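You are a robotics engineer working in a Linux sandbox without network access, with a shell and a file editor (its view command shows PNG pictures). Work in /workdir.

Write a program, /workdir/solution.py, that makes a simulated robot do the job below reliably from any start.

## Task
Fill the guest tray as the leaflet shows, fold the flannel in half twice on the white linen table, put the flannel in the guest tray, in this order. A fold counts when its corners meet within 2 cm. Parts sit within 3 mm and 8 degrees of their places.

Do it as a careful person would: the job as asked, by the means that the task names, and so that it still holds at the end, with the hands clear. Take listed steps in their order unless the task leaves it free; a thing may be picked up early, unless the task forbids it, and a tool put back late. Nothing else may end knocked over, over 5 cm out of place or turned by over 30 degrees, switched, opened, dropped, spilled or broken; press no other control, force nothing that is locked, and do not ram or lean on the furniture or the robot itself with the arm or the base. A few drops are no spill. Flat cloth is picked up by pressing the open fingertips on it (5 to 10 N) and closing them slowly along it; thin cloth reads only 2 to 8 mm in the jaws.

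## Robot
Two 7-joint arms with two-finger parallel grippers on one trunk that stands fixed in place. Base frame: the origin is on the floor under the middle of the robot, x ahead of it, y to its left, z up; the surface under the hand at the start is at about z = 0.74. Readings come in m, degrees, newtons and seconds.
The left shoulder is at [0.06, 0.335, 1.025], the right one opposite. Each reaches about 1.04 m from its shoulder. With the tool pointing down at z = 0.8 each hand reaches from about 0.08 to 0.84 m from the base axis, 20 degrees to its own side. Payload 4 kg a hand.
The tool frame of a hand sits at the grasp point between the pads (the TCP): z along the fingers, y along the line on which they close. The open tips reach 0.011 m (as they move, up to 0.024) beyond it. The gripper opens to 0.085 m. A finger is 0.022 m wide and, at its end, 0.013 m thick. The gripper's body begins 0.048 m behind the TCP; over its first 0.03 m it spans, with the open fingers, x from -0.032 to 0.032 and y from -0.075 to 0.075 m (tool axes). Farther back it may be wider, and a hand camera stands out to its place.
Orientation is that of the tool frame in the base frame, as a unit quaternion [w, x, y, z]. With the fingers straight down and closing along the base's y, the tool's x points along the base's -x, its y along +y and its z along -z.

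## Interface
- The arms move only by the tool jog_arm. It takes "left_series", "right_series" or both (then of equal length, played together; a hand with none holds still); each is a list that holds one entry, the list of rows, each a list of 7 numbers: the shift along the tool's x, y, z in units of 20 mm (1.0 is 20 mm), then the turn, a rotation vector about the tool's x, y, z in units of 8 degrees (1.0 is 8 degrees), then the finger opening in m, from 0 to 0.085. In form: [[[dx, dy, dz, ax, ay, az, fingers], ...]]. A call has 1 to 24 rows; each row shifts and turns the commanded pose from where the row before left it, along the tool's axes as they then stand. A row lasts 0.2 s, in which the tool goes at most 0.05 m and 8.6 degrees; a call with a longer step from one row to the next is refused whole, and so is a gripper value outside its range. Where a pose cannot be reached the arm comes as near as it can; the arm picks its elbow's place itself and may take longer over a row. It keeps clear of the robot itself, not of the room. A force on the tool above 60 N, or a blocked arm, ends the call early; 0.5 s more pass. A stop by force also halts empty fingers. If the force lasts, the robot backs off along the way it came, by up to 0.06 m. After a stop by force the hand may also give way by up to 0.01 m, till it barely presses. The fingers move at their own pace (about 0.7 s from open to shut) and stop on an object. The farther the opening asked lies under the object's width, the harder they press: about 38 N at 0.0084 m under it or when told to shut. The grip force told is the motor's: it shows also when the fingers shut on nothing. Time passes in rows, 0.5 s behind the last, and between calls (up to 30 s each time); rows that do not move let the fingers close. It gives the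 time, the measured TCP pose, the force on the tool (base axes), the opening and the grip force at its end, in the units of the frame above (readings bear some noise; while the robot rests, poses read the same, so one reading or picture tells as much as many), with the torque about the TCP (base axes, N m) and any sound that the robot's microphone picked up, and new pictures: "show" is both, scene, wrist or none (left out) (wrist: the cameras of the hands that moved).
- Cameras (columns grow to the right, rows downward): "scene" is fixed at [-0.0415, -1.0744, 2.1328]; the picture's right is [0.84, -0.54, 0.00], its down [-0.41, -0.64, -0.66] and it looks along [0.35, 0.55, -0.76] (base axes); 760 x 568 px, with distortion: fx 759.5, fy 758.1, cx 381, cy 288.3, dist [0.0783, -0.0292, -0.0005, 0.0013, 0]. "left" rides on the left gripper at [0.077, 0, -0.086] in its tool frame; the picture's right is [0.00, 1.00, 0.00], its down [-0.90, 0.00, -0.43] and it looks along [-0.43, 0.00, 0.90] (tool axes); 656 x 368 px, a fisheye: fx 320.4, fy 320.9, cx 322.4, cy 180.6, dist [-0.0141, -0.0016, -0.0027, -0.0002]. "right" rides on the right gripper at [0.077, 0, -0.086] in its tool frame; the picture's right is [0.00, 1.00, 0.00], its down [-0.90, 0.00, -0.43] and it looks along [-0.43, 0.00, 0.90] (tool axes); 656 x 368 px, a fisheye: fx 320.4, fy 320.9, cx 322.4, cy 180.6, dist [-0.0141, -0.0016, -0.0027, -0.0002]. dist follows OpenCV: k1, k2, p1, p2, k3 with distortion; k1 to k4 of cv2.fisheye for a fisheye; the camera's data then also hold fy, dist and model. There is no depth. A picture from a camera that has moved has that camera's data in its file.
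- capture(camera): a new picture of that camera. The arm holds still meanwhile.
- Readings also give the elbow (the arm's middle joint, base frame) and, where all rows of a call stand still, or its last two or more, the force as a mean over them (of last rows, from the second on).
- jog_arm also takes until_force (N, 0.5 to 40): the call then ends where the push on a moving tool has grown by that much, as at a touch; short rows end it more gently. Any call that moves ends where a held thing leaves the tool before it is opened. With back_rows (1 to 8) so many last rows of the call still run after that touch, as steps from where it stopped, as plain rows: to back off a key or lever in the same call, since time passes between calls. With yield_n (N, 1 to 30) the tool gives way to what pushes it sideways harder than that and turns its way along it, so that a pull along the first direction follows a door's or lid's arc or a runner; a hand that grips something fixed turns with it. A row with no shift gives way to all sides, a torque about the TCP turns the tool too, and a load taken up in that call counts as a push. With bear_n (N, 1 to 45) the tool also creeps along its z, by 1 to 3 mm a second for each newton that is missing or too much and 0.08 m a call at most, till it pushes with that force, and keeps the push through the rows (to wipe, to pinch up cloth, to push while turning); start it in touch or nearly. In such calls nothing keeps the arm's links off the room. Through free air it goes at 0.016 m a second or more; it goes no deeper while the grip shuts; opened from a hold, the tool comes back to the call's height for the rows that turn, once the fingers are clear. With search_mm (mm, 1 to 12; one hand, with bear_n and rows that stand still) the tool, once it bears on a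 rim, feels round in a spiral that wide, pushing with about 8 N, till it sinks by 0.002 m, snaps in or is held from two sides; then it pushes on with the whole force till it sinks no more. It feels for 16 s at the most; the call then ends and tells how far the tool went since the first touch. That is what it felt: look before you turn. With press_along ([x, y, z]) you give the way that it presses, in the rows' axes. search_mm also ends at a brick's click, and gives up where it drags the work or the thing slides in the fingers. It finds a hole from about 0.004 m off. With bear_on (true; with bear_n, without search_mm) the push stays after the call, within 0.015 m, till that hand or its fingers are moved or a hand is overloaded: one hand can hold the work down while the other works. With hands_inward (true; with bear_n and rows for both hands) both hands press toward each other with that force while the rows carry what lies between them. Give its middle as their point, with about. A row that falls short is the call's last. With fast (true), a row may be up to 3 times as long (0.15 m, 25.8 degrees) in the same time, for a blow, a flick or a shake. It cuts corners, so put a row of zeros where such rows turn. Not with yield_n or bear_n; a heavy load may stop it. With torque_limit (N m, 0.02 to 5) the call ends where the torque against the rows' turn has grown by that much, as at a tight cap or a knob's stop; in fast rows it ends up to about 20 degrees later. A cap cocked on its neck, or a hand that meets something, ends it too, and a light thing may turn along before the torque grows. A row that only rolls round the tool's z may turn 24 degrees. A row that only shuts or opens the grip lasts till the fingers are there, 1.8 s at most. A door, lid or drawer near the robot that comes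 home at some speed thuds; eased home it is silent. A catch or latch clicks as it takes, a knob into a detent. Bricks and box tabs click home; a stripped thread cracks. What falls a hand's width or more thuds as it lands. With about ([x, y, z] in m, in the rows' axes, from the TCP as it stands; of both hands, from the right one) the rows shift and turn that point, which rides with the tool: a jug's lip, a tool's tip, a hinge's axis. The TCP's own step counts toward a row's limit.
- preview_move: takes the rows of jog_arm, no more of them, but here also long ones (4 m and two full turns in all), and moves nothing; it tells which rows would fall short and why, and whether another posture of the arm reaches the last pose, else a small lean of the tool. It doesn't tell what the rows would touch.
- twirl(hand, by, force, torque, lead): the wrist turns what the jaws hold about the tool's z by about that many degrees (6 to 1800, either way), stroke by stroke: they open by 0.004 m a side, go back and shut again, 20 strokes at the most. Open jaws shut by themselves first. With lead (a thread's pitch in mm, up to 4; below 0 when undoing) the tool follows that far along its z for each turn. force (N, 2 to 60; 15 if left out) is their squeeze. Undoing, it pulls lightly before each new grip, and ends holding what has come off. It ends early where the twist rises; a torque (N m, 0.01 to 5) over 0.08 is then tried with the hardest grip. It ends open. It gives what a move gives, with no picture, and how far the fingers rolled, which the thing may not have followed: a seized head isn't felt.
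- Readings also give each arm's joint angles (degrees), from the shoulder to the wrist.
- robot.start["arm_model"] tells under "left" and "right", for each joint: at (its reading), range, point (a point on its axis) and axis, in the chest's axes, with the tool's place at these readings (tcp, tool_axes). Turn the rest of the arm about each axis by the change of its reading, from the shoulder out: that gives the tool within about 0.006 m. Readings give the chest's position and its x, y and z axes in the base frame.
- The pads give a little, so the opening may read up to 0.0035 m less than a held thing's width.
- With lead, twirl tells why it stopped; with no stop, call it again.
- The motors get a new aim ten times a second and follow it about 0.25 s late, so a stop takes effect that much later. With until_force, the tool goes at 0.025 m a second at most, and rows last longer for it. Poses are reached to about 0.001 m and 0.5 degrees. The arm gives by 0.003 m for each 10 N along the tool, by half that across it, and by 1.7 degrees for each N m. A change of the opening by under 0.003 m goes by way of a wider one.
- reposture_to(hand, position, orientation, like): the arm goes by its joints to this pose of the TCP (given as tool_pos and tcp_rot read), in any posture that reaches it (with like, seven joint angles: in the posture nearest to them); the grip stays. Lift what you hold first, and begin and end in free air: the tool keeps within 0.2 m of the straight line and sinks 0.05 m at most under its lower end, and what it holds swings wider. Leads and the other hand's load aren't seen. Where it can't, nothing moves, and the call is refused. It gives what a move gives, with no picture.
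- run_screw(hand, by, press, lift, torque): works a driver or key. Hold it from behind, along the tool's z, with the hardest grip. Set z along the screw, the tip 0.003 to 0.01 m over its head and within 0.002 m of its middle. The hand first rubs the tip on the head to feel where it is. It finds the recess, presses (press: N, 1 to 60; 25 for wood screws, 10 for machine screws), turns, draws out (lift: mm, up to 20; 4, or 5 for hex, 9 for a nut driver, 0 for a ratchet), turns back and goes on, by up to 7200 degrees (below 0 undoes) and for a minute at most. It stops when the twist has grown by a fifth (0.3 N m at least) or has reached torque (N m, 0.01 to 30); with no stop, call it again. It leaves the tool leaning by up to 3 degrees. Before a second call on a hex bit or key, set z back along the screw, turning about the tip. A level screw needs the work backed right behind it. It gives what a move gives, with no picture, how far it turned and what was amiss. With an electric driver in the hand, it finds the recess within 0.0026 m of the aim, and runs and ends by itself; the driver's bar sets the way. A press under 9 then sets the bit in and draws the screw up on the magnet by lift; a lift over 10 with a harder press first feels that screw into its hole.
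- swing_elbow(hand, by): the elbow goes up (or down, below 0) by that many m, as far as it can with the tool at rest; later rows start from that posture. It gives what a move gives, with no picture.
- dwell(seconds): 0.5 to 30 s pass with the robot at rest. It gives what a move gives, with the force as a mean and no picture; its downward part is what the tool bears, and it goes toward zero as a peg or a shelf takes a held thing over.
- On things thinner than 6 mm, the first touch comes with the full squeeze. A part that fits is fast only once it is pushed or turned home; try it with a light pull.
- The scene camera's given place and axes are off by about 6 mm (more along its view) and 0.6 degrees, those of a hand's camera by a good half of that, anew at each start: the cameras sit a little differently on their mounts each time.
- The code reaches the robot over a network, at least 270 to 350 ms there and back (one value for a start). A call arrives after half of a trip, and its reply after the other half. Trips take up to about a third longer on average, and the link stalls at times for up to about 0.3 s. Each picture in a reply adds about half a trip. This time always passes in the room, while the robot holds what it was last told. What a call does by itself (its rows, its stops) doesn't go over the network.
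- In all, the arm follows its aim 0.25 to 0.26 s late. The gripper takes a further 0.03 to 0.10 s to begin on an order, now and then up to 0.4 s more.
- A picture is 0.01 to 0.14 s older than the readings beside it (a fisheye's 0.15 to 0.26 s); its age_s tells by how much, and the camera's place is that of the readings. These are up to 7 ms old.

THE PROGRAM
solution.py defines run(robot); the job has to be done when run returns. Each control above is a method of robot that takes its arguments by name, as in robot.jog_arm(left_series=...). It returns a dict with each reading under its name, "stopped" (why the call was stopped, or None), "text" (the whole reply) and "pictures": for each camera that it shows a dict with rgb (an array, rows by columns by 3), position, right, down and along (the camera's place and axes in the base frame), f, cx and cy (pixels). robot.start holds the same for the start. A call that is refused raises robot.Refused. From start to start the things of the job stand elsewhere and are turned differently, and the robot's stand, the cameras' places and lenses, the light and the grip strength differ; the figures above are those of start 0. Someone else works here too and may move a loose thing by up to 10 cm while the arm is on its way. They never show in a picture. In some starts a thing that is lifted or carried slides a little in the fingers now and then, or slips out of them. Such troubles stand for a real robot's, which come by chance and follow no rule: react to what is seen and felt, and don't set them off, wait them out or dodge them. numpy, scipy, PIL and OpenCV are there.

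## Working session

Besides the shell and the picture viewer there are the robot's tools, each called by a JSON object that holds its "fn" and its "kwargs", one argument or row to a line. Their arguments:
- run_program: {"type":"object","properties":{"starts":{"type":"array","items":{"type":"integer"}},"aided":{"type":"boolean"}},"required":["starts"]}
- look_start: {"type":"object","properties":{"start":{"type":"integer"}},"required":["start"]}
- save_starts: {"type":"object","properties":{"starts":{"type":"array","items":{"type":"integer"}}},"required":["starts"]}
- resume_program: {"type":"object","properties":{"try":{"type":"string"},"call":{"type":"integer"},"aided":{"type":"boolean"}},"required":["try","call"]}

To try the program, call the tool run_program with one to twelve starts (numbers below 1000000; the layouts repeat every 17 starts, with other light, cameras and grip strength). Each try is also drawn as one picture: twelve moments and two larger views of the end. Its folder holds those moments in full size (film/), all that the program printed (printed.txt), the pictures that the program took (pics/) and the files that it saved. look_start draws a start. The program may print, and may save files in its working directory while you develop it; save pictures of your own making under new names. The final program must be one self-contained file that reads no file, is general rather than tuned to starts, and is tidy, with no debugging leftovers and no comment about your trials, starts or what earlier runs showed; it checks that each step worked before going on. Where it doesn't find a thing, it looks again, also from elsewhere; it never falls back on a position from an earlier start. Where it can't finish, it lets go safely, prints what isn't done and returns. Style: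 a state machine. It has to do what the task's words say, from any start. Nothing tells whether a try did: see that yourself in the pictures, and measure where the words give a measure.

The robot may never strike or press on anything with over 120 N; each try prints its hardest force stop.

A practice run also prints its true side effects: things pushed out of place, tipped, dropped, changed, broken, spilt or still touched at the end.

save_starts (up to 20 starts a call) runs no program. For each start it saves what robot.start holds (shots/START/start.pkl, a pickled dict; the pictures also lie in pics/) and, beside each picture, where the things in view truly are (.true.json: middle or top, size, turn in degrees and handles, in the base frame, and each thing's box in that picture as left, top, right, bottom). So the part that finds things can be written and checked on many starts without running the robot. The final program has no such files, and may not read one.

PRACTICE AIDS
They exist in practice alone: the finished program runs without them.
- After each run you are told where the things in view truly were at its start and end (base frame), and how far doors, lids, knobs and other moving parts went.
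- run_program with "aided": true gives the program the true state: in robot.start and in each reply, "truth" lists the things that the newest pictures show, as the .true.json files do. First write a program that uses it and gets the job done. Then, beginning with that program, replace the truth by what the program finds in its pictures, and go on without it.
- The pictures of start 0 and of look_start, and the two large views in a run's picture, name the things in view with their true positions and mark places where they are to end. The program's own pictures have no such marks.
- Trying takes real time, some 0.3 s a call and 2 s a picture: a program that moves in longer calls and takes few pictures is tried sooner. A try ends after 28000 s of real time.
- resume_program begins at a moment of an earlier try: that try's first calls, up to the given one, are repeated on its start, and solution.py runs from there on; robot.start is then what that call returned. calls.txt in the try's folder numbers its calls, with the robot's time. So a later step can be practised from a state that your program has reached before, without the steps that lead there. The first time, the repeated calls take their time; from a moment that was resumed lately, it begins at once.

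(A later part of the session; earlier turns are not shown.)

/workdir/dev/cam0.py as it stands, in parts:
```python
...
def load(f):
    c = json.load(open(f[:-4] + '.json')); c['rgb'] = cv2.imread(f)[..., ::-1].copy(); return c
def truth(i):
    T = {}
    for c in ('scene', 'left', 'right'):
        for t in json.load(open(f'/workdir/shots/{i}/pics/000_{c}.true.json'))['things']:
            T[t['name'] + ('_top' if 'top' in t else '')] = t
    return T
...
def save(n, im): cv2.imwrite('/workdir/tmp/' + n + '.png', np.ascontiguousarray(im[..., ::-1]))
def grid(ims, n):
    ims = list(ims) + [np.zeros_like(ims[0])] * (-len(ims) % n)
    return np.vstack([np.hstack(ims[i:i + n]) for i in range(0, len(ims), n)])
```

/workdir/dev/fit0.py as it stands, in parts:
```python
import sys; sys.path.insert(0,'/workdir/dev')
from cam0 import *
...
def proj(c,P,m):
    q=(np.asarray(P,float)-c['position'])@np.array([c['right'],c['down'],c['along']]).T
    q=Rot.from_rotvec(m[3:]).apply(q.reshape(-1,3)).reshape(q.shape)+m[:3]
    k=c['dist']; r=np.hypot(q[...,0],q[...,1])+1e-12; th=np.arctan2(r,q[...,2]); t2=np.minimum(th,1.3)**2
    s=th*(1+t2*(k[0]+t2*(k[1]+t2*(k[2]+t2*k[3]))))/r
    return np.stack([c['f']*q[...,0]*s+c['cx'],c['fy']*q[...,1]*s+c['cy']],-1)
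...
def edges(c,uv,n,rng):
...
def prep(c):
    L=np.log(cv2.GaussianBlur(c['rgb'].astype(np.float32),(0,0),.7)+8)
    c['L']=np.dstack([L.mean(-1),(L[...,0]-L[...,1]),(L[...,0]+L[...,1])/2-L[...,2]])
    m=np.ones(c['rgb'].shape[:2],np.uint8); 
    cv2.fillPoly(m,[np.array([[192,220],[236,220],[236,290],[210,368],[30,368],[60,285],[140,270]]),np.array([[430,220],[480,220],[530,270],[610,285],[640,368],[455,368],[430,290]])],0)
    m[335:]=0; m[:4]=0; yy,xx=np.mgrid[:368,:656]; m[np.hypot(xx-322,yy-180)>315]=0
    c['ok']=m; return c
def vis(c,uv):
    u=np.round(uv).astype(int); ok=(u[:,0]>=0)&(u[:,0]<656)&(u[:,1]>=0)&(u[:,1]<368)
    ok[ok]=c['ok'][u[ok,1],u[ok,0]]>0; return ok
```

{"fn": "run_program", "kwargs": {
  "starts": [14],
  "aided": true
}}

```text
start 14: the program ran to its end; ended at 52 s after 26 calls; force stops 0; side effects: none; picture: runs/019_start14/film.png
truly, at the start (base frame, m): guest tray middle [0.588, -0.033, 0.754], turned -90.0 degrees; guest soap dish middle [0.39, -0.198, 0.753], turned -8.0 degrees; guest soap middle [0.428, -0.448, 0.751], turned -154.0 degrees; rinsing tumbler middle [0.63, -0.338, 0.783], turned -85.0 degrees; cotton pad jar middle [0.748, -0.402, 0.763], turned 24.0 degrees; jar lid middle [0.48, -0.204, 0.755], turned -6.0 degrees; small shampoo bottle middle [0.627, -0.259, 0.78], turned 81.0 degrees; small conditioner bottle middle [0.528, -0.364, 0.78], turned 97.0 degrees; small lotion bottle middle [0.412, -0.337, 0.78], turned -82.0 degrees; flannel middle [0.63, 0.277, 0.755]; white linen table top [0.685, 0.05, 0.74], turned 90.0 degrees; guest tray top [0.507, -0.034, 0.746], turned -90.0 degrees
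truly, at the end (base frame, m): guest tray middle [0.588, -0.033, 0.754], turned -90.0 degrees; guest soap dish middle [0.39, -0.198, 0.753], turned -8.0 degrees; guest soap middle [0.428, -0.448, 0.751], turned -154.0 degrees; rinsing tumbler middle [0.63, -0.338, 0.783], turned -85.0 degrees; cotton pad jar middle [0.748, -0.402, 0.763], turned 24.0 degrees; jar lid middle [0.48, -0.204, 0.755], turned -6.0 degrees; small shampoo bottle middle [0.627, -0.259, 0.78], turned 81.0 degrees; small conditioner bottle middle [0.528, -0.364, 0.78], turned 97.0 degrees; small lotion bottle middle [0.412, -0.337, 0.78], turned -82.0 degrees; flannel middle [0.63, 0.277, 0.755]; white linen table top [0.685, 0.05, 0.74], turned 90.0 degrees; guest tray top [0.507, -0.034, 0.746], turned -90.0 degrees
2   10   71 -126]
    cloth [[0.542, 0.413, 0.743], [0.566, 0.153, 0.743], [0.729, 0.196, 0.743], [0.605, 0.393, 0.745]] 0.795
t 32.7 right at [ 0.4085 -0.1163  0.7954] err [-1.5  1.3 -7. ] rot 2.1 F [-0.2, 0.5, -0.1] gap 0.0851 gf 0 q [  76   80   46   68    0   94 -130]
    cloth [[0.542, 0.413, 0.743], [0.566, 0.153, 0.743], [0.729, 0.196, 0.743], [0.605, 0.393, 0.745]] 0.795
t 33.9 right at [ 0.4088 -0.1166  0.7954]  F [0.0, -0.1, -0.5] gap 0.0851 gf 0 q [  76   80   46   68    0   94 -130]
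    cloth [[0.542, 0.413, 0.743], [0.566, 0.153, 0.743], [0.729, 0.196, 0.743], [0.605, 0.393, 0.745]] 0.795
t 36.2 right at [ 0.5575 -0.2149  0.8313] err [-0.3 -1.  -0.4] rot 0.4 F [0.2, 1.2, 0.7] gap 0.0851 gf 0 q [  82   79   55  102   29   38 -130]
    cloth [[0.542, 0.413, 0.743], [0.566, 0.153, 0.743], [0.729, 0.196, 0.743], [0.605, 0.393, 0.745]] 0.795
t 37.5 right at [ 0.5573 -0.2153  0.8313]  F [0.9, 0.5, 0.7] gap 0.0851 gf 0 q [  82   79   56  102   29   38 -130]
    cloth [[0.542, 0.413, 0.743], [0.566, 0.153, 0.743], [0.729, 0.196, 0.743], [0.605, 0.393, 0.745]] 0.795
t 42.2 right at [ 0.7223 -0.3559  0.8167] err [-0.3  2.   2.2] rot 0.3 F [0.2, -0.2, 0.1] gap 0.0851 gf 0 q [ 38  62  41  79  16  36 -91]
    cloth [[0.542, 0.413, 0.743], [0.566, 0.153, 0.743], [0.729, 0.196, 0.743], [0.605, 0.393, 0.745]] 0.795
t 44.2 right at [ 0.7227 -0.3573  0.8153]  F [-0.2, -1.6, 0.4] gap 0.0851 gf 0 q [ 37  63  41  79  16  36 -91]
    cloth [[0.542, 0.413, 0.743], [0.566, 0.153, 0.743], [0.729, 0.196, 0.743], [0.605, 0.393, 0.745]] 0.795
t 47.4 right at [ 0.4273 -0.4323  0.816 ] err [-0.7 -0.4  0.3] rot 0.2 F [0.0, 0.1, -0.5] gap 0.0851 gf 0 q [ 11  31  26 120  -6  30 -75]
    cloth [[0.542, 0.413, 0.743], [0.566, 0.153, 0.743], [0.729, 0.196, 0.743], [0.605, 0.393, 0.745]] 0.795
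t 48.6 right at [ 0.4278 -0.4323  0.8161]  F [-0.2, 0.2, 0.7] gap 0.0851 gf 0 q [ 12  31  26 120  -6  30 -75]
    cloth [[0.542, 0.413, 0.743], [0.566, 0.153, 0.743], [0.729, 0.196, 0.743], [0.605, 0.393, 0.745]] 0.795
t 50.7 right at [ 0.456  -0.3989  0.8813] err [-0.2  0.3 -0.2] rot 0.2 F [0.6, -0.1, 0.4] gap 0.0851 gf 0 q [  38   46   47   96   -1   66 -116]
    cloth [[0.542, 0.413, 0.743], [0.566, 0.153, 0.743], [0.729, 0.196, 0.743], [0.605, 0.393, 0.745]] 0.795
t 52.0 right at [ 0.4564 -0.3991  0.8815]  F [0.1, -0.9, 0.2] gap 0.0851 gf 0 q [  38   46   47   96   -1   66 -116]
    cloth [[0.542, 0.413, 0.743], [0.566, 0.153, 0.743], [0.729, 0.196, 0.743], [0.605, 0.393, 0.745]] 0.795
```

```bash
cd /workdir && grep err runs/019*/printed.txt | cut -c1-150; ls runs/019*/pics | grep right.png | tr '\n' ' '; python3 - <<'EOF'
import sys,glob; sys.path.insert(0,'/workdir/dev')
from fit0 import *
fs=sorted(glob.glob('runs/019*/pics/*right.png'))
cs=[prep(load(f)) for f in fs[:7]]
names=['x','y','a','ou','ov','gu','gv','bu','bv','ro','ri','zr','L','W','zt','zb']+['m%d'%i for i in range(6)]
p0=pickle.load(open('tmp/p017.pkl','rb'))
A=np.linspace(0,2*np.pi,40,endpoint=False)
def model(p,c,side=None):
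    d=dict(zip(names,p)); P=[];Tn=[]
    for k in 'ogb':
        for r in (d['ro'],d['ri']):
            P.append(np.c_[d[k+'u']+r*np.cos(A),d[k+'v']+r*np.sin(A),A*0+d['zr']]); Tn.append(np.c_[-np.sin(A),np.cos(A),A*0])
    R=Rot.from_euler('z',d['a']).as_matrix(); o=np.array([d['x'],d['y'],0])
    cl=(np.array(c['position'])-[.588,-.033,0])
    for ax,h,l in ((0,d['L'],.085),(1,d['W'],.165)):
        for s in(-1,1):
            t=np.linspace(-l,l,int(l*500)); Q=np.zeros((len(t),3)); Q[:,ax]=s*h; Q[:,1-ax]=t
            Q[:,2]=d['zb'] if s*cl[ax]>(.18,.1)[ax] else d['zt']; P.append(Q); T=np.zeros_like(Q); T[:,1-ax]=1; Tn.append(T)
    return np.vstack(P)@R.T+o,np.vstack(Tn)@R.T
p=p0.copy()
for it,rng in enumerate((4,3,2,2,2)):
    obs=[]
    for c in cs:
        P,T=model(p,c); uv=proj(c,P,p[-6:]); t=proj(c,P+T*1e-4,p[-6:])-uv; n=np.c_[-t[:,1],t[:,0]]/np.linalg.norm(t,axis=1)[:,None]
        off,ok=edges(c,uv,n,rng); ok&=vis(c,uv)
        obs.append((ok,uv+n*off[:,None],n))
    sig=np.array([1,1,1]+[.003]*13+[.005]*3+[.01]*3)
    def res(p,split=False):
        r=[((proj(c,model(p,c)[0],p[-6:])-e)*n).sum(1)[ok] for c,(ok,e,n) in zip(cs,obs)]
        return r if split else np.concatenate(r+[(p-p0)/sig])
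    p=least_squares(res,p,loss='soft_l1',f_scale=.5,x_scale=sig.clip(0,.01)).x
print({k:round(float(v),4) for k,v in zip(names,p)}); print([round(float(np.median(np.abs(r))),2) for r in res(p,True)])
pickle.dump(p,open('tmp/p019.pkl','wb'))
m=p[-6:]
def orth(c,z,cen,w,h,rs):
    u=(np.arange(int(w/rs))+.5)*rs-w/2; v=h/2-(np.arange(int(h/rs))+.5)*rs; U,V=np.meshgrid(u,v)
    R=Rot.from_euler('z',p[2]).as_matrix()
    P=np.dstack([cen[0]+V,cen[1]-U,U*0+z])@R.T+[p[0],p[1],0]; uv=proj(c,P,m).astype(np.float32)
    im=cv2.remap(c['rgb'],uv[...,0],uv[...,1],cv2.INTER_CUBIC).astype(float); im[cv2.remap(c['ok'],uv[...,0],uv[...,1],cv2.INTER_NEAREST)==0]=np.nan; return im
im=np.nan_to_num(np.nanmean([orth(c,.758,(.09,0),.22,.2,.0002) for c in cs[1:7]],0)*1.4).clip(0,255).astype(np.uint8)
for k in range(0,1100,50):
    cv2.line(im,(k,0),(k,10),(255,0,0),1); cv2.line(im,(0,k),(10,k),(255,0,0),1)
save('a',im)
T=truth(14); ims=[]
for i,k in ((8,'jar lid'),(9,'guest soap dish'),(10,'small shampoo bottle'),(10,'rinsing tumbler'),(11,'cotton pad jar'),(13,'guest soap'),(7,'jar lid'),(12,'guest soap')):
    c=load(fs[i]); o=np.array([*T[k]['centre'][:2],.74]); d=o-c['position']; d[2]=0; d/=np.linalg.norm(d); ex=np.array([d[1],-d[0],0]); ey=np.array([0,0,1.])
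    if i in(7,12): ey=d; o=o+[0,0,.015]-d*.045
    rs=.00025; U,V=np.meshgrid((np.arange(400)+.5)*rs-.05,.1-(np.arange(480)+.5)*rs)
    uv=proj(c,o+U[...,None]*ex+V[...,None]*ey,m).astype(np.float32)
    im=(255*(cv2.remap(c['rgb'],uv[...,0],uv[...,1],cv2.INTER_CUBIC)/255.)**.7).astype(np.uint8)
    for q in range(0,480,40): cv2.line(im,(0,q),(12 if q!=400 else 60,q),(255,0,0),1); cv2.line(im,(q,468),(q,480),(255,0,0),1)
    dd=o-c['position']; print(k,'elev %.0f'%np.degrees(np.arctan2(-dd[2],np.hypot(*dd[:2])))); ims.append(im)
save('b',grid(ims,4))
EOF
```

```text
t 4.7 right at [ 0.6834 -0.065   0.8953] err [-0.3  0.1 -2. ] rot 0.3 F [0.6, 0.1, -0.3] gap 0.0851 gf 0 q [ -2  64 -45  45  15  75  76]
t 8.0 right at [ 0.6619 -0.0609  0.8488] err [0.2 0.3 1.5] rot 0.3 F [-0.3, -0.1, -0.4] gap 0.0851 gf 0 q [ -2  51 -33  79  13  36  35]
t 11.5 right at [ 0.6465 -0.0436  0.9475] err [-0.8  0.6  0.2] rot 0.6 F [0.0, 0.8, 0.1] gap 0.0851 gf 0 q [ 24  35  -5  83  11  37 -15]
t 14.9 right at [ 0.6276 -0.0511  0.8351] err [ 0.9  0.6 -0.7] rot 0.5 F [0.0, 0.3, -0.4] gap 0.0851 gf 0 q [ 39  41  15 109  16  -9 -28]
t 18.5 right at [ 0.6624 -0.0259  0.8527] err [-1.2 -1.2  1.1] rot 0.2 F [0.0, 0.3, 0.5] gap 0.0851 gf 0 q [ 43  55  23  59  -6  60 -58]
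t 22.1 right at [ 0.6832 -0.0489  0.899 ] err [-0.6  0.  -1. ] rot 0.3 F [0.1, 0.6, 0.6] gap 0.0851 gf 0 q [ 32  63  26  30 -18  90 -90]
t 26.4 right at [ 0.4693 -0.1739  0.814 ] err [ 0.4 -0.5 -0.3] rot 0.3 F [0.0, -0.1, -0.8] gap 0.0851 gf 0 q [  61   44   36  104    1   43 -103]
t 29.8 right at [ 0.456  -0.1361  0.787 ] err [0.6 0.2 6.1] rot 1.7 F [-0.9, -3.7, 13.9] gap 0.0851 gf 0 q [  82   79   47   82   10   71 -126]
t 32.7 right at [ 0.4085 -0.1163  0.7954] err [-1.5  1.3 -7. ] rot 2.1 F [-0.2, 0.5, -0.1] gap 0.0851 gf 0 q [  76   80   46   68    0   94 -130]
t 36.2 right at [ 0.5575 -0.2149  0.8313] err [-0.3 -1.  -0.4] rot 0.4 F [0.2, 1.2, 0.7] gap 0.0851 gf 0 q [  82   79   55  102   29   38 -130]
t 42.2 right at [ 0.7223 -0.3559  0.8167] err [-0.3  2.   2.2] rot 0.3 F [0.2, -0.2, 0.1] gap 0.0851 gf 0 q [ 38  62  41  79  16  36 -91]
t 47.4 right at [ 0.4273 -0.4323  0.816 ] err [-0.7 -0.4  0.3] rot 0.2 F [0.0, 0.1, -0.5] gap 0.0851 gf 0 q [ 11  31  26 120  -6  30 -75]
t 50.7 right at [ 0.456  -0.3989  0.8813] err [-0.2  0.3 -0.2] rot 0.2 F [0.6, -0.1, 0.4] gap 0.0851 gf 0 q [  38   46   47   96   -1   66 -116]
000_right.png 002_right.png 005_right.png 008_right.png 010_right.png 013_right.png 015_right.png 018_right.png 020_right.png 023_right.png 025_right.png 028_right.png 031_right.png 033_right.png {'x': 0.5898, 'y': -0.0331, 'a': 0.0024, 'ou': 0.1501, 'ov': 0.0706, 'gu': 0.1502, 'gv': 0.002, 'bu': 0.1078, 'bv': 0.0364, 'ro': 0.0195, 'ri': 0.0161, 'zr': 0.7584, 'L': 0.1802, 'W': 0.1005, 'zt': 0.7662, 'zb': 0.7475, 'm0': 0.005, 'm1': -0.0017, 'm2': -0.0015, 'm3': -0.0004, 'm4': -0.0038, 'm5': -0.0006}
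[0.2, 0.14, 0.12, 0.2, 0.16, 0.14, 0.14]
jar lid elev 50
guest soap dish elev 50
small shampoo bottle elev 53
rinsing tumbler elev 43
cotton pad jar elev 73
guest soap elev 80
jar lid elev 76
guest soap elev 90
```

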